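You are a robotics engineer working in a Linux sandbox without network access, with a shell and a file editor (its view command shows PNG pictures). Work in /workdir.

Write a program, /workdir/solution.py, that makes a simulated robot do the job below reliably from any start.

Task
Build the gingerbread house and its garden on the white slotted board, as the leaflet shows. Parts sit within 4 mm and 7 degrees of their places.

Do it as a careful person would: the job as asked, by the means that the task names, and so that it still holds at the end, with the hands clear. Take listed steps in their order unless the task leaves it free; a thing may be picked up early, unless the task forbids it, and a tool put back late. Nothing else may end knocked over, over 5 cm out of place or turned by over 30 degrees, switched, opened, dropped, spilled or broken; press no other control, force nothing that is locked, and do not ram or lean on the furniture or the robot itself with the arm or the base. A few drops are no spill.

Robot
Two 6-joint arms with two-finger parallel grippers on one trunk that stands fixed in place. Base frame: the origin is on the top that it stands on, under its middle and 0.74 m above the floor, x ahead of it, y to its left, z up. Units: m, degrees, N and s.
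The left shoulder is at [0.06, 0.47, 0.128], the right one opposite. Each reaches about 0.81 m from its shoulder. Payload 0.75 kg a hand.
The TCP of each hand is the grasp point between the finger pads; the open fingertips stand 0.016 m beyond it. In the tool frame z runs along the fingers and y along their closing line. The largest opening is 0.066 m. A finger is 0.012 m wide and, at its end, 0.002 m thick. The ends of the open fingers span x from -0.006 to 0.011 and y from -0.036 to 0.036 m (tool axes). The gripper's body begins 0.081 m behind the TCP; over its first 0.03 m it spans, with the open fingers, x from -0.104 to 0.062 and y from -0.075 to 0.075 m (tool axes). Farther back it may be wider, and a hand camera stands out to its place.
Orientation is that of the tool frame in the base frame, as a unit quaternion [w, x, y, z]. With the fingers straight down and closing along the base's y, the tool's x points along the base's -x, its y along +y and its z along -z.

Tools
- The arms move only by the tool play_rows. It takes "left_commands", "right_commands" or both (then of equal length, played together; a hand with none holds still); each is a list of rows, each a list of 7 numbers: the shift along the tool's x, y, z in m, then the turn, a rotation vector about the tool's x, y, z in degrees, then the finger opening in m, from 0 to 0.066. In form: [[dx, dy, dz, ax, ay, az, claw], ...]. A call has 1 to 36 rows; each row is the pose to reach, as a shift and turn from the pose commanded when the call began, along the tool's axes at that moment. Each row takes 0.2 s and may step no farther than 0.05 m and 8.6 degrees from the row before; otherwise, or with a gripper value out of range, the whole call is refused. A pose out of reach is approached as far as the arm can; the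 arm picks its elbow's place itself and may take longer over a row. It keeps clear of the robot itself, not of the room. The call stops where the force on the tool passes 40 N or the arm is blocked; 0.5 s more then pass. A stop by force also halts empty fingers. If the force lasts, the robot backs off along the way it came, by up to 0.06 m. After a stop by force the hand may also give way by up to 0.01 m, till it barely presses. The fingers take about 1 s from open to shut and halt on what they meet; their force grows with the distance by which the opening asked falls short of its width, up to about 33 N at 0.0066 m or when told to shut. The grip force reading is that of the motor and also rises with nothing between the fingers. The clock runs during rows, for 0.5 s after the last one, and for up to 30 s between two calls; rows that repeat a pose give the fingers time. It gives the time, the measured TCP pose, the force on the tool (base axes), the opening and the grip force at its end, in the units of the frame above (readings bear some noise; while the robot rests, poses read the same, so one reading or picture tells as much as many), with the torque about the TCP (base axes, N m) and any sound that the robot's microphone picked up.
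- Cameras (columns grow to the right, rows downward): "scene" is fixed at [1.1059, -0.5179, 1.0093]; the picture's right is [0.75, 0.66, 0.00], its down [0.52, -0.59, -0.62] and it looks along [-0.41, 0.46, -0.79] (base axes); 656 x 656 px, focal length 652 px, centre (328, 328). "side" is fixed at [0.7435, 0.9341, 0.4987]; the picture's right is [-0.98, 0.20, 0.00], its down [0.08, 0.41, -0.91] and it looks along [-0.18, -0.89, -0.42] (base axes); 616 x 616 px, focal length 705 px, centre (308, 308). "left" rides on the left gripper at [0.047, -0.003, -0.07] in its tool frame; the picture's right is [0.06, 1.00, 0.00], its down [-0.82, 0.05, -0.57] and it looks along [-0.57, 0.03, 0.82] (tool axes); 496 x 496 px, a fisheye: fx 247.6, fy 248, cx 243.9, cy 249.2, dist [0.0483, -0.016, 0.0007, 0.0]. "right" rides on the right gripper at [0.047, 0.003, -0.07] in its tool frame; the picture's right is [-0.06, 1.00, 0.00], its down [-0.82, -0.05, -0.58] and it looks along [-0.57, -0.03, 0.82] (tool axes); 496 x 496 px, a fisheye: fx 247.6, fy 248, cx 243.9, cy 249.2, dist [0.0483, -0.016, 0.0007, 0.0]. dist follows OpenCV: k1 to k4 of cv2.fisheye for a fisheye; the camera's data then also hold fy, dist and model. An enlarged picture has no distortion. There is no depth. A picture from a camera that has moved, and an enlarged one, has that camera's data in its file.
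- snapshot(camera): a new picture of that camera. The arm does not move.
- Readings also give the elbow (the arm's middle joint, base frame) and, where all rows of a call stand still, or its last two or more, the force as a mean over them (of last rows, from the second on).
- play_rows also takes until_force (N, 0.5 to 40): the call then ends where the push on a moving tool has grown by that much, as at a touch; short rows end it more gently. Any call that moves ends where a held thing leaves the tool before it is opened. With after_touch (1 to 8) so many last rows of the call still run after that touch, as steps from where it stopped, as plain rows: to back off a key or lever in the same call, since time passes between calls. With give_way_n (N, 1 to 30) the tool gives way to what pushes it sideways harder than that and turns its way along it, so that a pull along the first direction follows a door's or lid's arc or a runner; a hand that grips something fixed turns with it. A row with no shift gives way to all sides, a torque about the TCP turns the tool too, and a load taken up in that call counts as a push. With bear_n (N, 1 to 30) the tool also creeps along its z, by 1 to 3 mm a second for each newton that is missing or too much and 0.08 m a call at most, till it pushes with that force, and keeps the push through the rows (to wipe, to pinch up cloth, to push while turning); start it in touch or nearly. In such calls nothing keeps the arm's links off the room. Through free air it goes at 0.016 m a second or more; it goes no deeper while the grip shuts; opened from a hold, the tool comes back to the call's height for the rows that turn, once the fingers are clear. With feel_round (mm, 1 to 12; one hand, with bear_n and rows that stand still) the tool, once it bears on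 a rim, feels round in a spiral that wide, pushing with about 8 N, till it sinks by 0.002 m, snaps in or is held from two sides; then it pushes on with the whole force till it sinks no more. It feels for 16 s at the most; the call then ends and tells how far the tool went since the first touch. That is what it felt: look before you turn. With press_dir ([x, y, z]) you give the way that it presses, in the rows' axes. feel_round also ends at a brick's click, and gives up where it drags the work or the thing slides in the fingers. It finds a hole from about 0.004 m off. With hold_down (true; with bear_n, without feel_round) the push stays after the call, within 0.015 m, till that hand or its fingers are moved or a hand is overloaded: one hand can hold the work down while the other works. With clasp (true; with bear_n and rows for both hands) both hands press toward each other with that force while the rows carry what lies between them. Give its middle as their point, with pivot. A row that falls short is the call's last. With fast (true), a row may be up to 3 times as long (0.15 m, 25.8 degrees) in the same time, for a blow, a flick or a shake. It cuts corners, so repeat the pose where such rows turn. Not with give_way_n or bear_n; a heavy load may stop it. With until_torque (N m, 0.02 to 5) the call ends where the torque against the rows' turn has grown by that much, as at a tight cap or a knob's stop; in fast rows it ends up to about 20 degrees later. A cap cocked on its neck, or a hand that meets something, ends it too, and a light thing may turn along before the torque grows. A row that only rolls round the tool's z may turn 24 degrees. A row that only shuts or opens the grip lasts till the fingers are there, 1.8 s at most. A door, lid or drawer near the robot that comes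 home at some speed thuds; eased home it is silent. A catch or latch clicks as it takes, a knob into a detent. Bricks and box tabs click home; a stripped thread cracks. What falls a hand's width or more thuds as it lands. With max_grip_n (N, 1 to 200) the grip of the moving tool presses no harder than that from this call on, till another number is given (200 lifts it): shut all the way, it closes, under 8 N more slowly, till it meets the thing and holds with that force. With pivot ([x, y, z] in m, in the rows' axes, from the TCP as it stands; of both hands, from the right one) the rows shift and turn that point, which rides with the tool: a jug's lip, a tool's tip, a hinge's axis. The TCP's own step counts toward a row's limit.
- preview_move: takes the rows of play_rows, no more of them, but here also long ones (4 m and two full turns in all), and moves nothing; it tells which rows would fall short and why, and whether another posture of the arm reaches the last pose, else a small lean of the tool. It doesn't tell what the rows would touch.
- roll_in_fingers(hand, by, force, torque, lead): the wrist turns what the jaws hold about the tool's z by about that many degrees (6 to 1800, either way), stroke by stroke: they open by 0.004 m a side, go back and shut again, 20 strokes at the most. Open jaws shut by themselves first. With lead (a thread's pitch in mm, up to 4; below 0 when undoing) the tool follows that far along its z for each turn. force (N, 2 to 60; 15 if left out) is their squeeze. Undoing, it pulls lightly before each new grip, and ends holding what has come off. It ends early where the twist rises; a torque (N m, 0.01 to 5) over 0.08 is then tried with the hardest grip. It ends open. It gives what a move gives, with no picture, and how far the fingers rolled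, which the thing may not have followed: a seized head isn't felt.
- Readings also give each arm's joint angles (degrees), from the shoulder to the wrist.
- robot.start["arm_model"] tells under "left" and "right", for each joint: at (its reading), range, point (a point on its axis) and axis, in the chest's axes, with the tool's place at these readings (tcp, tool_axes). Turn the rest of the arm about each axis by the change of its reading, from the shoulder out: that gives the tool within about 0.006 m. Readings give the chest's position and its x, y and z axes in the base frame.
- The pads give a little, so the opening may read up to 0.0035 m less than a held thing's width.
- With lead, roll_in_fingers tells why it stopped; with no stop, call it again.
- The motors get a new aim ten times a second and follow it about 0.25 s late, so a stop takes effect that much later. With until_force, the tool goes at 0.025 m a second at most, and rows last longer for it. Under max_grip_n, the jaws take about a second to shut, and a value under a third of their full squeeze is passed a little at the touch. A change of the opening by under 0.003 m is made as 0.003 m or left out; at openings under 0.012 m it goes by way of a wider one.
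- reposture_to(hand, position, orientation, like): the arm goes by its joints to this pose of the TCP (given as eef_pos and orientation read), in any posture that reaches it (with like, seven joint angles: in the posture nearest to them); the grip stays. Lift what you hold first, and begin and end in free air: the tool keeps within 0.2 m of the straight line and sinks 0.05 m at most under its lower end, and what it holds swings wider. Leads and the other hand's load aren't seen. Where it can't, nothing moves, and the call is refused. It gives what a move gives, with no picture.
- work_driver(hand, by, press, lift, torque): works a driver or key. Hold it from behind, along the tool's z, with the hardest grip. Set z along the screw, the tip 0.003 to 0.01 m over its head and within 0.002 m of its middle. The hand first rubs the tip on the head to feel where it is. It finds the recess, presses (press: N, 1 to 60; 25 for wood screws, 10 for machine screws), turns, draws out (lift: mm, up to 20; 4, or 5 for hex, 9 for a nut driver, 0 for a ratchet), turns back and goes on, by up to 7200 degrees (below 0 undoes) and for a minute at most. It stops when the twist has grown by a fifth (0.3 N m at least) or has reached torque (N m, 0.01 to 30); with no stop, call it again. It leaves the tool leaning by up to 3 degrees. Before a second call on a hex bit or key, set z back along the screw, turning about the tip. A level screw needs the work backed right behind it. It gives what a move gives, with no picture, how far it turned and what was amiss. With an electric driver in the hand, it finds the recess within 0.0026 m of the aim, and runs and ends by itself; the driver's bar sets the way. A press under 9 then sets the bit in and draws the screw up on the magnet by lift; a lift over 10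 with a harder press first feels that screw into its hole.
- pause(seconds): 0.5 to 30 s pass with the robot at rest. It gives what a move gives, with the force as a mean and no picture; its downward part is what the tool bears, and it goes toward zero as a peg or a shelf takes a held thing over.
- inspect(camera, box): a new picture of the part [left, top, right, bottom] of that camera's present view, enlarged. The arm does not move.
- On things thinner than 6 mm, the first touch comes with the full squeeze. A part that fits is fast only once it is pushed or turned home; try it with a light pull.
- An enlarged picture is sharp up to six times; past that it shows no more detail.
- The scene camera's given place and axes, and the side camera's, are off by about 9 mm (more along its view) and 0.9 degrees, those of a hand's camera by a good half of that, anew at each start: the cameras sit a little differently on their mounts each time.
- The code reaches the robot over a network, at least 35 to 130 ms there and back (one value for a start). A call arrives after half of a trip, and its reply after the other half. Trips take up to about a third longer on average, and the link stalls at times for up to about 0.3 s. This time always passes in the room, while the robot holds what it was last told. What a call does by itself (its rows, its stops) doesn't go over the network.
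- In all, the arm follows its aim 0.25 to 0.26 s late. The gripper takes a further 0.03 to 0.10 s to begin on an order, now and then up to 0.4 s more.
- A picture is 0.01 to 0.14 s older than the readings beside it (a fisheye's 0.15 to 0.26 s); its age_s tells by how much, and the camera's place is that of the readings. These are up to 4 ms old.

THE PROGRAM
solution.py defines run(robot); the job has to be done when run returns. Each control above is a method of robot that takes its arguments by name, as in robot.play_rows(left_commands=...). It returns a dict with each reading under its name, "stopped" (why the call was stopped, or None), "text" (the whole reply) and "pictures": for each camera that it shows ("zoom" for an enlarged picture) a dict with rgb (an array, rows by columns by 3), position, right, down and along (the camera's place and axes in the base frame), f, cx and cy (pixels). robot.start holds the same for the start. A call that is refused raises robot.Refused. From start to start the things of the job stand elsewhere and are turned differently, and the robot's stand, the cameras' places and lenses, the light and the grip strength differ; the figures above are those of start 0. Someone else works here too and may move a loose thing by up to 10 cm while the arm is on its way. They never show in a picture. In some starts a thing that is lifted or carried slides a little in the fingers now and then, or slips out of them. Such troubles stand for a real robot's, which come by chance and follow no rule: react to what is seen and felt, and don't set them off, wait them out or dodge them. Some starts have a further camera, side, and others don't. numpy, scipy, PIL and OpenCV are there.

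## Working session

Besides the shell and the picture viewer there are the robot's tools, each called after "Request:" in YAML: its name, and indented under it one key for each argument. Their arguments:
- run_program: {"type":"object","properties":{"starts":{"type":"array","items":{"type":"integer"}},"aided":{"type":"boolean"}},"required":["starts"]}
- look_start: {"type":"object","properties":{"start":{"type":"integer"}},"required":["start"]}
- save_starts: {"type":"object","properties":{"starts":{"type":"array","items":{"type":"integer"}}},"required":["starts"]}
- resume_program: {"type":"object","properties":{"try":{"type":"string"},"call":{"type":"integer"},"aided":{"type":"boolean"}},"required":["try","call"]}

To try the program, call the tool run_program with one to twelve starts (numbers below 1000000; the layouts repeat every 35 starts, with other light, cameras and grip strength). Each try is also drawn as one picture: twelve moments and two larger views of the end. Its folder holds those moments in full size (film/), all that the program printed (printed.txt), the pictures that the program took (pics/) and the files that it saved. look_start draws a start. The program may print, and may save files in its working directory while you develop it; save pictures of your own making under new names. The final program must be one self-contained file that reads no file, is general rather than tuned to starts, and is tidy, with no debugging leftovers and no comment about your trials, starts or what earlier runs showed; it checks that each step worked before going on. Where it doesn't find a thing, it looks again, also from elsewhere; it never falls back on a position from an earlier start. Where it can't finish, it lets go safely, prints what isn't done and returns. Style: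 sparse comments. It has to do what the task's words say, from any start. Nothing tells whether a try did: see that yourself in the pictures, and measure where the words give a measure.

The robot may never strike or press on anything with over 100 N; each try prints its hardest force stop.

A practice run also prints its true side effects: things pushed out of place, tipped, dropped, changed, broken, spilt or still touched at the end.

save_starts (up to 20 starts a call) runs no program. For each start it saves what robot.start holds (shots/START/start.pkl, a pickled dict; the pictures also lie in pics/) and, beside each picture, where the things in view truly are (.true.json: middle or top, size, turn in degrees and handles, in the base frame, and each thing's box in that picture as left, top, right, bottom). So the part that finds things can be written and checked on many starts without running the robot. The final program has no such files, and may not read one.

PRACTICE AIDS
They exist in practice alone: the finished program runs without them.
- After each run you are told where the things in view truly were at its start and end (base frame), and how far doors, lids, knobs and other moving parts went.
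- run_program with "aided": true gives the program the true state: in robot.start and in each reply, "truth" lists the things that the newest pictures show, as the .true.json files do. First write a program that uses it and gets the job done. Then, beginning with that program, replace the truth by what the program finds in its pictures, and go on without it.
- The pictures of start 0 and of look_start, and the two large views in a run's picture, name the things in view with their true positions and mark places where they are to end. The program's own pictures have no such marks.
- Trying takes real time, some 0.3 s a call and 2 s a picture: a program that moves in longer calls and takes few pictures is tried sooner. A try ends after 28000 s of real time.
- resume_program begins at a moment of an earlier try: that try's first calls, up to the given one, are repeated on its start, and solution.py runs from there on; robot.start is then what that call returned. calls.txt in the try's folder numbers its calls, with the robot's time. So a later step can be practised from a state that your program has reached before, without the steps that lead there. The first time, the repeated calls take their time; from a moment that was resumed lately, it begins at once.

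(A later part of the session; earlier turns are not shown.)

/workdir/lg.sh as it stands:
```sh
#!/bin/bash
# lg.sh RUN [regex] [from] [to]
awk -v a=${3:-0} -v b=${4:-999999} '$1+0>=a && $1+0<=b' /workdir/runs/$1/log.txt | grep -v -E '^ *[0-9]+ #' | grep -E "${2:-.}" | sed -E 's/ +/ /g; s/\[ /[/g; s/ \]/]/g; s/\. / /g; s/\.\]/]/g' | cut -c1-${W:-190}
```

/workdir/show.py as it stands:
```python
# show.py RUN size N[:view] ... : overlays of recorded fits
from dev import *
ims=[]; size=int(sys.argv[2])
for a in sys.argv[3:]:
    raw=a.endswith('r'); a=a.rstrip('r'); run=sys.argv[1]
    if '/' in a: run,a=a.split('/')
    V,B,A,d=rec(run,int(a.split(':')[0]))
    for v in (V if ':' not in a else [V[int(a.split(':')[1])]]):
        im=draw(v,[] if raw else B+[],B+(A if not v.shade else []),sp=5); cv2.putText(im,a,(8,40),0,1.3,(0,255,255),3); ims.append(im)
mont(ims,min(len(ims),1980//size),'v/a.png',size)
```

Request:
run_program:
  starts: [241,244,242,273,245,211,212,213,214]

```text
start 241: the program ran to its end; ended at 1246 s after 616 calls; force stops 0; side effects: none; picture: runs/025_start241/film.png
truly, at the start (base frame, m): slotted house board middle [0.489, -0.007, 0.01], turned -87.0 degrees; gingerbread wall middle [0.438, -0.422, 0.041], turned 84.0 degrees; gingerbread wall middle [0.396, -0.241, 0.041], turned 84.0 degrees; gingerbread gable middle [0.452, -0.28, 0.056], turned 84.0 degrees; gingerbread gable middle [0.382, -0.383, 0.056], turned 84.0 degrees; chocolate door biscuit middle [0.494, -0.452, 0.034], turned 84.0 degrees; gingerbread roof middle [0.592, -0.423, 0.026], turned 121.0 degrees; gingerbread roof middle [0.585, -0.274, 0.026], turned 84.0 degrees; gingerbread ridge middle [0.511, -0.275, 0.026], turned 84.0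 degrees; gingerbread chimney middle [0.317, -0.427, 0.012], turned 162.0 degrees; notched tree biscuit middle [0.39, 0.251, 0.047], turned 90.0 degrees; pointed tree biscuit middle [0.39, 0.361, 0.047], turned 90.0 degrees; gingerbread man middle [0.498, 0.306, 0.038], turned 90.0 degrees; snowman biscuit middle [0.498, 0.386, 0.037], turned 90.0 degrees; gingerbread fence middle [0.552, 0.224, 0.027], turned 90.0 degrees; gingerbread fence middle [0.552, 0.306, 0.027], turned 90.0 degrees
truly, at the end (base frame, m): slotted house board middle [0.492, -0.005, 0.01], turned -89.0 degrees; gingerbread wall middle [0.526, 0.055, 0.042], turned 1.0 degrees; gingerbread wall middle [0.528, -0.023, 0.042], turned -179.0 degrees; gingerbread gable middle [0.572, 0.017, 0.057], turned 91.0 degrees; gingerbread gable middle [0.482, 0.015, 0.057], turned 91.0 degrees; chocolate door biscuit middle [0.47, 0.015, 0.035], turned -88.0 degrees; gingerbread roof middle [0.527, 0.054, 0.102], turned -179.0 degrees; gingerbread roof middle [0.527, -0.021, 0.102], turned 1.0 degrees; gingerbread ridge middle [0.526, 0.016, 0.113], turned -179.0 degrees; gingerbread chimney middle [0.526, 0.016, 0.138], turned 179.0 degrees; notched tree biscuit middle [0.549, -0.098, 0.048], turned -89.0 degrees; pointed tree biscuit middle [0.549, -0.099, 0.062], turned -178.0 degrees; gingerbread man middle [0.461, -0.057, 0.039], turned -89.0 degrees; snowman biscuit middle [0.472, -0.112, 0.038], turned -89.0 degrees; gingerbread fence middle [0.406, 0.083, 0.028], turned 91.0 degrees; gingerbread fence middle [0.409, -0.042, 0.028], turned -89.0 degrees
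The house and its garden are built.

start 244: the program ran to its end; ended at 1291 s after 677 calls; force stops 0; side effects: none; picture: runs/025_start244/film.png
truly, at the start (base frame, m): slotted house board middle [0.507, 0.045, 0.01], turned 90.0 degrees; gingerbread wall middle [0.43, -0.353, 0.041], turned 90.0 degrees; gingerbread wall middle [0.37, -0.177, 0.041], turned 90.0 degrees; gingerbread gable middle [0.43, -0.21, 0.056], turned 90.0 degrees; gingerbread gable middle [0.37, -0.32, 0.056], turned 90.0 degrees; chocolate door biscuit middle [0.488, -0.377, 0.034], turned 90.0 degrees; gingerbread roof middle [0.624, -0.346, 0.021], turned 88.0 degrees; gingerbread roof middle [0.57, -0.175, 0.026], turned -90.0 degrees; gingerbread ridge middle [0.488, -0.2, 0.026], turned 90.0 degrees; gingerbread chimney middle [0.5, -0.334, 0.031], turned 17.0 degrees; notched tree biscuit middle [0.389, 0.311, 0.047], turned 89.0 degrees; pointed tree biscuit middle [0.392, 0.421, 0.047], turned 89.0 degrees; gingerbread man middle [0.498, 0.363, 0.038], turned 89.0 degrees; snowman biscuit middle [0.5, 0.443, 0.037], turned 89.0 degrees; gingerbread fence middle [0.55, 0.28, 0.027], turned 89.0 degrees; gingerbread fence middle [0.552, 0.362, 0.027], turned 89.0 degrees
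truly, at the end (base frame, m): slotted house board middle [0.498, 0.043, 0.01], turned 87.0 degrees; gingerbread wall middle [0.46, -0.014, 0.042], turned 177.0 degrees; gingerbread wall middle [0.464, 0.064, 0.042], turned 177.0 degrees; gingerbread gable middle [0.417, 0.027, 0.057], turned 87.0 degrees; gingerbread gable middle [0.507, 0.023, 0.057], turned 87.0 degrees; chocolate door biscuit middle [0.519, 0.023, 0.035], turned -93.0 degrees; gingerbread roof middle [0.459, -0.012, 0.102], turned -3.0 degrees; gingerbread roof middle [0.465, 0.063, 0.102], turned -3.0 degrees; gingerbread ridge middle [0.462, 0.025, 0.113], turned 177.0 degrees; gingerbread chimney middle [0.462, 0.025, 0.138], turned 177.0 degrees; notched tree biscuit middle [0.448, 0.141, 0.048], turned -93.0 degrees; pointed tree biscuit middle [0.448, 0.14, 0.062], turned -3.0 degrees; gingerbread man middle [0.533, 0.093, 0.039], turned 87.0 degrees; snowman biscuit middle [0.525, 0.148, 0.038], turned 87.0 degrees; gingerbread fence middle [0.578, -0.051, 0.028], turned 87.0 degrees; gingerbread fence middle [0.584, 0.074, 0.028], turned 87.0 degrees
The house and its garden are built.

start 242: the program ran to its end; ended at 1403 s after 785 calls; force stops 0; side effects: gh chimney is still touched; picture: runs/025_start242/film.png
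truly, at the start (base frame, m): slotted house board middle [0.532, -0.018, 0.01], turned 170.0 degrees; gingerbread wall middle [0.476, -0.422, 0.041], turned 80.0 degrees; gingerbread wall middle [0.449, -0.238, 0.041], turned 80.0 degrees; gingerbread gable middle [0.502, -0.281, 0.056], turned 80.0 degrees; gingerbread gable middle [0.423, -0.379, 0.056], turned 80.0 degrees; chocolate door biscuit middle [0.529, -0.456, 0.034], turned 80.0 degrees; gingerbread roof middle [0.613, -0.374, 0.026], turned -107.0 degrees; gingerbread roof middle [0.656, -0.251, 0.026], turned 169.0 degrees; gingerbread ridge middle [0.561, -0.282, 0.026], turned 80.0 degrees; gingerbread chimney middle [0.348, -0.405, 0.012], turned 3.0 degrees; notched tree biscuit middle [0.44, 0.225, 0.047], turned 90.0 degrees; pointed tree biscuit middle [0.44, 0.335, 0.047], turned 90.0 degrees; gingerbread man middle [0.548, 0.28, 0.038], turned 90.0 degrees; snowman biscuit middle [0.548, 0.36, 0.037], turned 90.0 degrees; gingerbread fence middle [0.602, 0.198, 0.027], turned 90.0 degrees; gingerbread fence middle [0.602, 0.28, 0.027], turned 90.0 degrees
truly, at the end (base frame, m): slotted house board middle [0.494, -0.246, 0.01], turned 179.0 degrees; gingerbread wall middle [0.553, -0.281, 0.042], turned 89.0 degrees; gingerbread wall middle [0.475, -0.28, 0.042], turned 89.0 degrees; gingerbread gable middle [0.514, -0.327, 0.057], turned -1.0 degrees; gingerbread gable middle [0.515, -0.233, 0.057], turned 179.0 degrees; chocolate door biscuit middle [0.514, -0.224, 0.035], turned 0.0 degrees; gingerbread roof middle [0.477, -0.277, 0.102], turned 89.0 degrees; gingerbread roof middle [0.552, -0.279, 0.102], turned 89.0 degrees; gingerbread ridge middle [0.515, -0.274, 0.116], turned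 89.0 degrees; gingerbread chimney middle [0.515, -0.283, 0.161], turned -90.0 degrees; notched tree biscuit middle [0.377, 0.466, 0.047], turned 90.0 degrees; pointed tree biscuit middle [0.377, 0.575, 0.047], turned 90.0 degrees; gingerbread man middle [0.485, 0.521, 0.038], turned 90.0 degrees; snowman biscuit middle [0.486, 0.601, 0.037], turned 90.0 degrees; gingerbread fence middle [0.539, 0.438, 0.027], turned 90.0 degrees; gingerbread fence middle [0.539, 0.52, 0.027], turned 90.0 degrees
  File "solution.py", line 2231, in persist
    troubled(self, action, trouble)  #D
    ~~~~~~~~^^^^^^^^^^^^^^^^^^^^^^^
  File "solution.py", line 2569, in troubled
    raise Abort()
<run_path>.Abort

start 273: the program ran to its end; ended at 585 s after 309 calls; force stops 0; side effects: none; picture: runs/025_start273/film.png
truly, at the start (base frame, m): slotted house board middle [0.519, 0.035, 0.01], turned -101.0 degrees; gingerbread wall middle [0.473, -0.369, 0.041], turned 92.0 degrees; gingerbread wall middle [0.407, -0.195, 0.041], turned 92.0 degrees; gingerbread gable middle [0.468, -0.226, 0.056], turned 92.0 degrees; gingerbread gable middle [0.412, -0.338, 0.056], turned 92.0 degrees; chocolate door biscuit middle [0.531, -0.391, 0.034], turned 92.0 degrees; gingerbread roof middle [0.622, -0.343, 0.026], turned -3.0 degrees; gingerbread roof middle [0.634, -0.226, 0.026], turned -40.0 degrees; gingerbread ridge middle [0.526, -0.214, 0.026], turned 92.0 degrees; gingerbread chimney middle [0.616, -0.445, 0.012], turned 172.0 degrees; notched tree biscuit middle [0.441, 0.336, 0.047], turned 73.0 degrees; pointed tree biscuit middle [0.473, 0.441, 0.047], turned 73.0 degrees; gingerbread man middle [0.56, 0.357, 0.038], turned 73.0 degrees; snowman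 biscuit middle [0.583, 0.434, 0.037], turned 73.0 degrees; gingerbread fence middle [0.588, 0.263, 0.027], turned 73.0 degrees; gingerbread fence middle [0.612, 0.342, 0.027], turned 73.0 degrees
truly, at the end (base frame, m): slotted house board middle [0.467, -0.098, 0.01], turned -93.0 degrees; gingerbread wall middle [0.505, -0.041, 0.042], turned -3.0 degrees; gingerbread wall middle [0.501, -0.119, 0.042], turned 177.0 degrees; gingerbread gable middle [0.549, -0.082, 0.057], turned 87.0 degrees; gingerbread gable middle [0.459, -0.077, 0.057], turned 87.0 degrees; chocolate door biscuit middle [0.592, -0.247, 0.004], turned -96.0 degrees; gingerbread roof middle [0.598, -0.476, 0.026], turned 1.0 degrees; gingerbread roof middle [0.603, -0.36, 0.026], turned -36.0 degrees; gingerbread ridge middle [0.494, -0.355, 0.026], turned 95.0 degrees; gingerbread chimney middle [0.508, -0.488, 0.031], turned 4.0 degrees; notched tree biscuit middle [0.391, 0.473, 0.047], turned 84.0 degrees; pointed tree biscuit middle [0.404, 0.583, 0.047], turned 83.0 degrees; gingerbread man middle [0.504, 0.516, 0.038], turned 84.0 degrees; snowman biscuit middle [0.514, 0.596, 0.037], turned 82.0 degrees; gingerbread fence middle [0.548, 0.429, 0.027], turned 84.0 degrees; gingerbread fence middle [0.558, 0.51, 0.027], turned 83.0 degrees
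  File "solution.py", line 2231, in persist
    troubled(self, action, trouble)  #D
    ~~~~~~~~^^^^^^^^^^^^^^^^^^^^^^^
  File "solution.py", line 2569, in troubled
    raise Abort()
<run_path>.Abort

start 245: the program ran to its end; ended at 1220 s after 631 calls; force stops 0; side effects: none; picture: runs/025_start245/film.png
truly, at the start (base frame, m): slotted house board middle [0.554, 0.058, 0.01], turned -12.0 degrees; gingerbread wall middle [0.519, -0.359, 0.041], turned 94.0 degrees; gingerbread wall middle [0.446, -0.189, 0.041], turned 94.0 degrees; gingerbread gable middle [0.508, -0.217, 0.056], turned 94.0 degrees; gingerbread gable middle [0.457, -0.331, 0.056], turned 94.0 degrees; chocolate door biscuit middle [0.579, -0.379, 0.034], turned 94.0 degrees; gingerbread roof middle [0.665, -0.349, 0.026], turned 78.0 degrees; gingerbread roof middle [0.638, -0.188, 0.026], turned 94.0 degrees; gingerbread ridge middle [0.565, -0.202, 0.026], turned 94.0 degrees; gingerbread chimney middle [0.579, -0.289, 0.031], turned -156.0 degrees; notched tree biscuit middle [0.402, 0.327, 0.047], turned 78.0 degrees; pointed tree biscuit middle [0.424, 0.435, 0.047], turned 78.0 degrees; gingerbread man middle [0.519, 0.36, 0.038], turned 78.0 degrees; snowman biscuit middle [0.535, 0.438, 0.037], turned 78.0 degrees; gingerbread fence middle [0.555, 0.268, 0.027], turned 78.0 degrees; gingerbread fence middle [0.572, 0.349, 0.027], turned 78.0 degrees
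truly, at the end (base frame, m): slotted house board middle [0.557, 0.063, 0.01], turned 3.0 degrees; gingerbread wall middle [0.496, 0.094, 0.042], turned -87.0 degrees; gingerbread wall middle [0.574, 0.099, 0.042], turned -87.0 degrees; gingerbread gable middle [0.533, 0.141, 0.057], turned 3.0 degrees; gingerbread gable middle [0.538, 0.051, 0.057], turned -177.0 degrees; chocolate door biscuit middle [0.538, 0.039, 0.035], turned -176.0 degrees; gingerbread roof middle [0.573, 0.098, 0.102], turned 93.0 degrees; gingerbread roof middle [0.498, 0.093, 0.102], turned -87.0 degrees; gingerbread ridge middle [0.536, 0.096, 0.113], turned -86.0 degrees; gingerbread chimney middle [0.536, 0.095, 0.138], turned -86.0 degrees; notched tree biscuit middle [0.649, 0.123, 0.048], turned -176.0 degrees; pointed tree biscuit middle [0.65, 0.123, 0.062], turned 94.0 degrees; gingerbread man middle [0.611, 0.034, 0.039], turned 3.0 degrees; snowman biscuit middle [0.664, 0.047, 0.038], turned 3.0 degrees; gingerbread fence middle [0.472, -0.026, 0.028], turned 3.0 degrees; gingerbread fence middle [0.597, -0.019, 0.028], turned 3.0 degrees
The house and its garden are built.

start 211: the program ran to its end; ended at 1208 s after 628 calls; force stops 0; side effects: none; picture: runs/025_start211/film.png
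truly, at the start (base frame, m): slotted house board middle [0.426, -0.012, 0.01], turned 94.0 degrees; gingerbread wall middle [0.415, -0.414, 0.041], turned 82.0 degrees; gingerbread wall middle [0.382, -0.231, 0.041], turned 82.0 degrees; gingerbread gable middle [0.436, -0.273, 0.056], turned 82.0 degrees; gingerbread gable middle [0.361, -0.373, 0.056], turned 82.0 degrees; chocolate door biscuit middle [0.469, -0.447, 0.034], turned 82.0 degrees; gingerbread roof middle [0.569, -0.46, 0.026], turned 153.0 degrees; gingerbread roof middle [0.607, -0.285, 0.026], turned -1.0 degrees; gingerbread ridge middle [0.495, -0.271, 0.026], turned 82.0 degrees; gingerbread chimney middle [0.468, -0.362, 0.031], turned 118.0 degrees; notched tree biscuit middle [0.366, 0.259, 0.047], turned 80.0 degrees; pointed tree biscuit middle [0.385, 0.367, 0.047], turned 80.0 degrees; gingerbread man middle [0.482, 0.294, 0.038], turned 80.0 degrees; snowman biscuit middle [0.496, 0.373, 0.037], turned 80.0 degrees; gingerbread fence middle [0.52, 0.204, 0.027], turned 80.0 degrees; gingerbread fence middle [0.535, 0.284, 0.027], turned 80.0 degrees
truly, at the end (base frame, m): slotted house board middle [0.432, -0.011, 0.01], turned 90.0 degrees; gingerbread wall middle [0.397, -0.07, 0.042], turned 180.0 degrees; gingerbread wall middle [0.397, 0.008, 0.042], turned 180.0 degrees; gingerbread gable middle [0.351, -0.031, 0.057], turned 90.0 degrees; gingerbread gable middle [0.442, -0.031, 0.057], turned 90.0 degrees; chocolate door biscuit middle [0.454, -0.031, 0.035], turned 90.0 degrees; gingerbread roof middle [0.396, 0.007, 0.102], turned 180.0 degrees; gingerbread roof middle [0.397, -0.068, 0.102], turned 0.0 degrees; gingerbread ridge middle [0.397, -0.031, 0.113],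 turned 180.0 degrees; gingerbread chimney middle [0.396, -0.031, 0.138], turned 179.0 degrees; notched tree biscuit middle [0.377, 0.084, 0.048], turned 90.0 degrees; pointed tree biscuit middle [0.377, 0.084, 0.062], turned 0.0 degrees; gingerbread man middle [0.464, 0.041, 0.039], turned 90.0 degrees; snowman biscuit middle [0.454, 0.095, 0.038], turned 90.0 degrees; gingerbread fence middle [0.516, -0.101, 0.028], turned 90.0 degrees; gingerbread fence middle [0.516, 0.023, 0.028], turned 90.0 degrees
The house and its garden are built.

start 212: the program ran to its end; ended at 1294 s after 652 calls; force stops 0; side effects: none; picture: runs/025_start212/film.png
truly, at the start (base frame, m): slotted house board middle [0.48, -0.029, 0.01], turned 94.0 degrees; gingerbread wall middle [0.478, -0.421, 0.041], turned 92.0 degrees; gingerbread wall middle [0.411, -0.248, 0.041], turned 92.0 degrees; gingerbread gable middle [0.472, -0.278, 0.056], turned 92.0 degrees; gingerbread gable middle [0.417, -0.391, 0.056], turned 92.0 degrees; chocolate door biscuit middle [0.537, -0.443, 0.034], turned 92.0 degrees; gingerbread roof middle [0.637, -0.466, 0.026], turned -75.0 degrees; gingerbread roof middle [0.627, -0.221, 0.026], turned 3.0 degrees; gingerbread ridge middle [0.53, -0.266, 0.026], turned 92.0 degrees; gingerbread chimney middle [0.533, -0.36, 0.031], turned 51.0 degrees; notched tree biscuit middle [0.44, 0.225, 0.047], turned 90.0 degrees; pointed tree biscuit middle [0.44, 0.335, 0.047], turned 90.0 degrees; gingerbread man middle [0.548, 0.28, 0.038], turned 90.0 degrees; snowman biscuit middle [0.548, 0.36, 0.037], turned 90.0 degrees; gingerbread fence middle [0.602, 0.198, 0.027], turned 90.0 degrees; gingerbread fence middle [0.602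, 0.28, 0.027], turned 90.0 degrees
truly, at the end (base frame, m): slotted house board middle [0.475, -0.027, 0.01], turned 87.0 degrees; gingerbread wall middle [0.437, -0.084, 0.042], turned 177.0 degrees; gingerbread wall middle [0.441, -0.006, 0.042], turned 177.0 degrees; gingerbread gable middle [0.394, -0.043, 0.057], turned 87.0 degrees; gingerbread gable middle [0.484, -0.048, 0.057], turned 87.0 degrees; chocolate door biscuit middle [0.496, -0.048, 0.035], turned -93.0 degrees; gingerbread roof middle [0.435, -0.083, 0.102], turned 177.0 degrees; gingerbread roof middle [0.442, -0.008, 0.102], turned -3.0 degrees; gingerbread ridge middle [0.44, -0.045, 0.113], turned 177.0 degrees; gingerbread chimney middle [0.44, -0.045, 0.138], turned 177.0 degrees; notched tree biscuit middle [0.425, 0.07, 0.048], turned 87.0 degrees; pointed tree biscuit middle [0.424, 0.07, 0.062], turned -3.0 degrees; gingerbread man middle [0.51, 0.023, 0.039], turned 87.0 degrees; snowman biscuit middle [0.503, 0.077, 0.038], turned 87.0 degrees; gingerbread fence middle [0.554, -0.122, 0.028], turned 87.0 degrees; gingerbread fence middle [0.561, 0.003, 0.028], turned 87.0 degrees
The house and its garden are built.

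start 213: the program ran to its end; ended at 1262 s after 629 calls; force stops 0; side effects: none; picture: runs/025_start213/film.png
truly, at the start (base frame, m): slotted house board middle [0.515, -0.019, 0.01], turned 92.0 degrees; gingerbread wall middle [0.47, -0.424, 0.041], turned 94.0 degrees; gingerbread wall middle [0.398, -0.252, 0.041], turned 94.0 degrees; gingerbread gable middle [0.46, -0.281, 0.056], turned 94.0 degrees; gingerbread gable middle [0.408, -0.395, 0.056], turned 94.0 degrees; chocolate door biscuit middle [0.529, -0.444, 0.034], turned 94.0 degrees; gingerbread roof middle [0.635, -0.413, 0.026], turned -94.0 degrees; gingerbread roof middle [0.627, -0.256, 0.026], turned -46.0 degrees; gingerbread ridge middle [0.517, -0.267, 0.026], turned 94.0 degrees; gingerbread chimney middle [0.503, -0.39, 0.031], turned 126.0 degrees; notched tree biscuit middle [0.422, 0.24, 0.047], turned 89.0 degrees; pointed tree biscuit middle [0.424, 0.35, 0.047], turned 89.0 degrees; gingerbread man middle [0.531, 0.294, 0.038], turned 89.0 degrees; snowman biscuit middle [0.532, 0.374, 0.037], turned 89.0 degrees; gingerbread fence middle [0.584, 0.211, 0.027], turned 89.0 degrees; gingerbread fence middle [0.585, 0.293, 0.027], turned 89.0 degrees
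truly, at the end (base frame, m): slotted house board middle [0.511, -0.018, 0.01], turned 87.0 degrees; gingerbread wall middle [0.472, -0.074, 0.042], turned 177.0 degrees; gingerbread wall middle [0.477, 0.003, 0.042], turned 177.0 degrees; gingerbread gable middle [0.429, -0.033, 0.057], turned 87.0 degrees; gingerbread gable middle [0.519, -0.038, 0.057], turned 87.0 degrees; chocolate door biscuit middle [0.532, -0.039, 0.035], turned 86.0 degrees; gingerbread roof middle [0.472, -0.073, 0.102], turned 177.0 degrees; gingerbread roof middle [0.476, 0.002, 0.102], turned -3.0 degrees; gingerbread ridge middle [0.474, -0.036, 0.113], turned 177.0 degrees; gingerbread chimney middle [0.475, -0.036, 0.138], turned -3.0 degrees; notched tree biscuit middle [0.461, 0.08, 0.048], turned 86.0 degrees; pointed tree biscuit middle [0.461, 0.08, 0.062], turned -3.0 degrees; gingerbread man middle [0.546, 0.032, 0.039], turned 86.0 degrees; snowman biscuit middle [0.539, 0.087, 0.038], turned 87.0 degrees; gingerbread fence middle [0.596, 0.013, 0.028], turned 87.0 degrees; gingerbread fence middle [0.6, 0.075, 0.028], turned 87.0 degrees
The house and its garden are built.

start 214: the program ran to its end; ended at 1282 s after 653 calls; force stops 0; side effects: none; picture: runs/025_start214/film.png
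truly, at the start (base frame, m): slotted house board middle [0.46, -0.023, 0.01], turned 87.0 degrees; gingerbread wall middle [0.467, -0.421, 0.041], turned 83.0 degrees; gingerbread wall middle [0.429, -0.239, 0.041], turned 83.0 degrees; gingerbread gable middle [0.484, -0.279, 0.056], turned 83.0 degrees; gingerbread gable middle [0.411, -0.381, 0.056], turned 83.0 degrees; chocolate door biscuit middle [0.521, -0.452, 0.034], turned 83.0 degrees; gingerbread roof middle [0.619, -0.423, 0.026], turned 158.0 degrees; gingerbread roof middle [0.666, -0.265, 0.025], turned -13.0 degrees; gingerbread ridge middle [0.543, -0.276, 0.026], turned 83.0 degrees; gingerbread chimney middle [0.612, -0.331, 0.031], turned -86.0 degrees; notched tree biscuit middle [0.44, 0.225, 0.047], turned 90.0 degrees; pointed tree biscuit middle [0.44, 0.335, 0.047], turned 90.0 degrees; gingerbread man middle [0.548, 0.28, 0.038], turned 90.0 degrees; snowman biscuit middle [0.548, 0.36, 0.037], turned 90.0 degrees; gingerbread fence middle [0.602, 0.198, 0.027], turned 90.0 degrees; gingerbread fence middle [0.602, 0.28, 0.027], turned 90.0 degrees
truly, at the end (base frame, m): slotted house board middle [0.46, -0.021, 0.01], turned 90.0 degrees; gingerbread wall middle [0.426, -0.08, 0.042], turned -180.0 degrees; gingerbread wall middle [0.426, -0.002, 0.042], turned -179.0 degrees; gingerbread gable middle [0.38, -0.042, 0.057], turned 91.0 degrees; gingerbread gable middle [0.471, -0.041, 0.057], turned 91.0 degrees; chocolate door biscuit middle [0.483, -0.041, 0.035], turned -90.0 degrees; gingerbread roof middle [0.427, -0.004, 0.102], turned -179.0 degrees; gingerbread roof middle [0.427, -0.079, 0.102], turned 1.0 degrees; gingerbread ridge middle [0.425, -0.041, 0.113],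 turned -179.0 degrees; gingerbread chimney middle [0.426, -0.041, 0.138], turned 1.0 degrees; notched tree biscuit middle [0.405, 0.074, 0.048], turned -90.0 degrees; pointed tree biscuit middle [0.405, 0.073, 0.062], turned 0.0 degrees; gingerbread man middle [0.492, 0.031, 0.039], turned 90.0 degrees; snowman biscuit middle [0.482, 0.085, 0.038], turned 91.0 degrees; gingerbread fence middle [0.545, -0.11, 0.028], turned 90.0 degrees; gingerbread fence middle [0.544, 0.015, 0.028], turned 90.0 degrees
The house and its garden are built.
```

```bash
cd /workdir; for r in runs/025_*; do echo $r $(grep -c TROUBLE $r/log.txt) $(grep -c CENTRE $r/log.txt) $(grep -c PUSH $r/log.txt); W=200 ./lg.sh $(basename $r) 'TROUBLE|doubt|UNBUILT' | cut -c1-200; done
```

```text
runs/025_start211 1 0 10
 342 doubt 0.11
 344 TROUBLE dock Interrupted('the board has been moved') call 102 at ['dock', 'slide', 'push', 'verify']
runs/025_start212 0 0 9
runs/025_start213 0 0 10
runs/025_start214 0 0 8
runs/025_start241 0 0 9
runs/025_start242 6 0 6
1003 TROUBLE step Awkward('the chimney does not go in') call 393 at ['step', 'fit_in']
1343 TROUBLE step Awkward('the chimney does not go in') call 471 at ['step', 'fit_in']
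1544 TROUBLE step Awkward('the chimney does not go in') call 544 at ['step', 'fit_in']
1768 TROUBLE step Awkward('the chimney does not go in') call 628 at ['step', 'fit_in']
1990 TROUBLE step Awkward('the chimney does not go in') call 706 at ['step', 'fit_in']
2195 TROUBLE step Awkward('the chimney does not go in') call 785 at ['step', 'fit_in']
runs/025_start244 1 0 12
 235 TROUBLE slide Missing(<<run_path>.Body object at 0x7fa4356e11d0>) green lollipop call 50 at ['slide', 'stow', 'set_aside', 'pick']
runs/025_start245 0 0 12
runs/025_start273 10 0 10
 344 TROUBLE slide Interrupted('the fingertip does not get down beside the house rack') call 104 at ['slide', 'push']
 411 TROUBLE slide Interrupted('the fingertip does not get down beside the house rack') call 125 at ['slide', 'push']
 468 TROUBLE slide Interrupted('the fingertip does not get down beside the house rack') call 145 at ['slide', 'push']
 536 doubt 0.07
 538 TROUBLE dock Interrupted('the board has been moved') call 169 at ['dock', 'slide', 'push', 'verify']
 772 TROUBLE step Interrupted('the door cannot be brought to its place') call 288 at ['step', 'fetch']
 782 TROUBLE step Interrupted('the door cannot be brought to its place') call 293 at ['step', 'fetch']
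 789 TROUBLE step Interrupted('the door cannot be brought to its place') call 297 at ['step', 'fetch']
 795 TROUBLE step Interrupted('the door cannot be brought to its place') call 301 at ['step', 'fetch']
 801 TROUBLE step Interrupted('the door cannot be brought to its place') call 305 at ['step', 'fetch']
 809 TROUBLE step Interrupted('the door cannot be brought to its place') call 309 at ['step', 'fetch']
```

```bash
cd /workdir && t=$(grep -m1 "CHECKPOINT step6" runs/025_start242/log.txt | awk '{print $1}'); W=170 ./lg.sh 025_start242 . $t 9999 | grep -v "observe\|CHECKPOINT trouble" | head -75
```

```text
 784 RESULT roof [-0.2 0.3 -1.1 0.9 -0.1 0.1] 0
 784 CHECKPOINT step6 call 307 cpu 97 robot t 615.60
 785 FETCH ridge 2.04 inf [18 0 36] tilt 0.00
 791 gripped 6.70 30.40 [-0.6 -0.4 -0.3 -0 -0.1 -0.1]
 802 above [0 0] [-0.07 0.08 32.21] [-0.3 -0.2 0]
 803 touched [0.32 -0.33 24.03] [10.1, 4.5, 2.4]
 805 above [-0.66 0.61] [-0.9 1.07 31.11] [-0.1 0.1 0]
 807 touched [-1.25 0.38 22.89] [11.4, 4.9, 2.6]
 808 above [0.11 -1.3] [-0.31 -1.08 32.54] [-0.3 -0.1 -0.1]
 810 touched [-0.14 -1.2 22.26] [11.4, 5.4, 1.7]
 812 pressed 7.26 [-0.23 -0.18 8.74] [11.4, 5.4, 2.6]
 814 pressed -4 [-0.03 -0.48 4.07] [7.6, 3.0, 4.1]
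 820 wiggled [1 -0.3 -0.09] [-0.4, -0.1, 5.8]
 827 RESULT ridge [0 0.4 0.1 1 0.1 -0.2] 0
 827 CHECKPOINT step7 call 331 cpu 100 robot t 657.50
 827 FETCH chimney 1.61 inf [0 0 21] tilt 10.00
 834 gripped 22.30 30.80 [0 -0.8 -0.6 0.2 0.5 0.1]
 848 sides [np.float64(58.092031478881836), np.float64(43.38593769073486)]
 851 above [0 0] [-0.96 0.44 13.78] [0.4 0.4 -0]
 853 touched [0.82 -0.69 7.25] [5.3, 1.1, 6.8]
 855 pressed -4 [2.64 -1.26 5.87] [4.3, 1.6, 14.6]
 862 wiggled [2.85 -1.25 5.69] [4.3, 2.2, 14.0]
 870 sides [np.float64(77.81550216674805), np.float64(55.6330451965332)]
 874 above [0 0] [0.8 -0.47 16.6] [0.1 -0.3 -0.1]
 877 touched [0.4 -0.41 7.21] [3.4, 1.9, 4.3]
 880 pressed -4 [1.73 -2.1 5.25] [5.9, 3.1, 14.7]
 890 wiggled [1.85 -2.08 5.34] [5.8, 2.3, 13.8]
 899 sides [np.float64(75.42410659790039), np.float64(55.78494834899902)]
 903 above [-0 0] [0.06 0.18 16.5] [-0.1 -0.1 -0]
 905 touched [0.37 -0.36 7.12] [2.1, 1.1, 4.4]
 908 pressed -4 [1.21 -2.07 5.24] [4.7, 2.0, 14.8]
 917 wiggled [1.55 -1.71 5.25] [5.8, 0.9, 14.9]
 927 sides [np.float64(78.63734817504883), np.float64(56.24843215942383)]
 931 above [-0 0] [-0.3 0.22 16.5] [-0.1 -0 0.2]
 933 touched [-0.03 -0.49 6.71] [2.2, 0.1, 4.1]
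 936 pressed -4 [1 -1.2 4.61] [4.1, 1.6, 14.0]
 945 wiggled [1.5 -0.88 4.41] [6.3, 1.1, 14.4]
 954 sides [np.float64(77.48991394042969), np.float64(48.9537410736084)]
 958 above [-0 -0] [-0.09 0.47 16.34] [-0.1 -0.1 -0.1]
 960 touched [-0.29 0.32 7.15] [0.4, 0.1, 2.3]
 962 pressed -4 [0.96 -1.39 4.64] [5.4, 2.5, 13.8]
 972 wiggled [0.88 -1.38 5.03] [3.0, -0.1, 11.6]
 982 sides [np.float64(76.74608993530273), np.float64(55.943729400634766)]
 985 above [-0 -0] [-0.07 -0.52 16.69] [0.1 -0 0]
 988 touched [-0.12 0.08 6.7] [1.1, 0.9, 2.5]
 990 pressed -4 [1.37 -1.17 4.31] [3.4, -0.2, 14.3]
 999 wiggled [2.23 -1.2 4.59] [1.7, 1.6, 12.6]
1003 TROUBLE step Awkward('the chimney does not go in') call 393 at ['step', 'fit_in']
1018 audit gable 0.31 39.00 0.92 -0.01
1032 sides [np.float64(49.8460693359375), np.float64(41.66587448120117)]
1045 FETCH chimney 1.89 inf [0 0 21] tilt 10.00
1053 gripped 22.00 30.50 [0.3 2.1 2.2 -0.3 0.2 -0.3]
1065 sides [np.float64(61.92284393310547), np.float64(48.72565937042236)]
1070 above [0 0] [-0.37 -0.14 17.43] [0.2 0.1 -0]
1073 touched [-0.19 0.62 7.53] [3.1, 0.8, 5.7]
1076 pressed -4 [-1.9 1.61 5.6] [3.7, 0.4, 14.6]
1085 wiggled [-2.1 1.41 5.5] [3.8, 1.1, 14.2]
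1095 sides [np.float64(48.6148681640625), np.float64(45.40610885620117)]
1098 above [0 0] [-0.58 -0.42 16.17] [-0 -0 -0.1]
1101 touched [-0.29 0.43 7.58] [0.6, 0.8, 4.7]
1118 pressed -4 [-1.64 1.57 5.36] [3.6, -0.1, 15.1]
1176 wiggled [-1.75 1.48 5.46] [3.2, 0.2, 13.4]
1188 sides [np.float64(45.10893630981445), np.float64(39.48204040527344)]
1193 above [-0 0] [0.48 0.54 16.22] [0.3 -0.1 -0]
1196 touched [-1.07 0.52 8.41] [2.8, 1.1, 4.7]
1200 pressed -4 [-2.68 1.5 6.06] [3.1, -0.2, 14.7]
1215 wiggled [-2.54 1.36 6.07] [2.5, 1.1, 13.7]
1233 sides [np.float64(46.88386917114258), np.float64(43.40809631347656)]
1237 above [-0 0] [0.92 0.56 16.77] [0.2 0.1 0.2]
1241 touched [-0.55 0.34 7.76] [2.2, -0.1, 4.7]
1246 pressed -4 [-2.24 1.59 6.12] [2.9, -0.1, 13.7]
1260 wiggled [-2.46 1.31 6.05] [2.9, 1.3, 13.5]
1277 sides [np.float64(44.142608642578125), np.float64(43.019405364990234)]
1284 above [-0 -0] [0.46 -0.11 16.36] [0.2 -0.1 0.2]
1287 touched [0.14 0.72 7.56] [4.2, 0.5, 6.1]
```

```bash
cd /workdir && W=230 ./lg.sh 025_start242 'observe|RESULT|FETCH' 795 1056; W=200 ./lg.sh 025_start242 'audit|UNBUILT|ridge' 1056 3000 | head
```

```text
 800 observe hs share 0.78 1576 | ridge 0.75/274 [-3.2 0.2 -1.4 0.4 -0.4 -0.3] rec 59
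 827 observe hs share 0.78 1958 | ridge 0.58/228 [0 0.4 0.1 1 0.1 -0.2] rec 60
 827 RESULT ridge [0 0.4 0.1 1 0.1 -0.2] 0
 827 FETCH chimney 1.61 inf [0 0 21] tilt 10.00
 832 observe h share 0.98 509 | chimney 0.90/64 [-2.2 0.8 0.2 -0 1.9 0.5] rec 61
 848 observe hs share 0.85 1352 | chimney 0.79/104 [1.7 -0.1 0.4 -0.3 -2.6 -1] rec 62
 870 observe hs share 0.82 1418 | chimney 0.79/119 [0.1 -0.5 -0.2 -1.1 -0.2 -0.7] rec 63
 899 observe hs share 0.80 1411 | chimney 0.86/118 [-0.5 0.3 -0.3 0.7 0.5 -0] rec 64
 927 observe hs share 0.80 1413 | chimney 0.82/118 [-0.2 0.3 -0.5 0.3 0.2 0] rec 65
 954 observe hs share 0.79 1417 | chimney 0.79/120 [0 0.3 -0.1 0.2 0 0.3] rec 66
 981 observe hs share 0.78 1399 | chimney 0.76/119 [0 0 -0.1 0 -0.1 0.1] rec 67
1011 observe s share 0.83 1197 rec 68
1016 observe ssss share 0.89 5647 rec 69
1018 observe ssss share 0.89 5671 | gable 0.92/45 [-0.6 0.3 -0.1 3.4 0.2 -0.1] rec 70
1032 observe hs share 0.98 544 | chimney 0.86/68 [0.3 0 2.3 -0.1 0.5 0.4] rec 71
1045 observe hs share 0.99 684 | chimney 0.93/71 [-0.9 -0.3 0.1 0.7 1.7 0.4] rec 72
1045 FETCH chimney 1.89 inf [0 0 21] tilt 10.00
1050 observe h share 0.99 462 | chimney 0.94/75 [1.2 0.1 -0.2 -0.4 -1.6 -0.2] rec 73
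1362 audit gable 0.33 39.00 0.92 -0.01
1558 audit gable 0.31 39.00 0.92 -0.01
1784 audit gable 0.31 39.00 0.92 -0.01
2005 audit gable 0.33 39.00 0.92 -0.01
```

```bash
cd /workdir && python3 show.py 025_start242 640 60:0r 60:1r 62:0r 60:1 62:1r 67:1r
```

```text
(no output)
```

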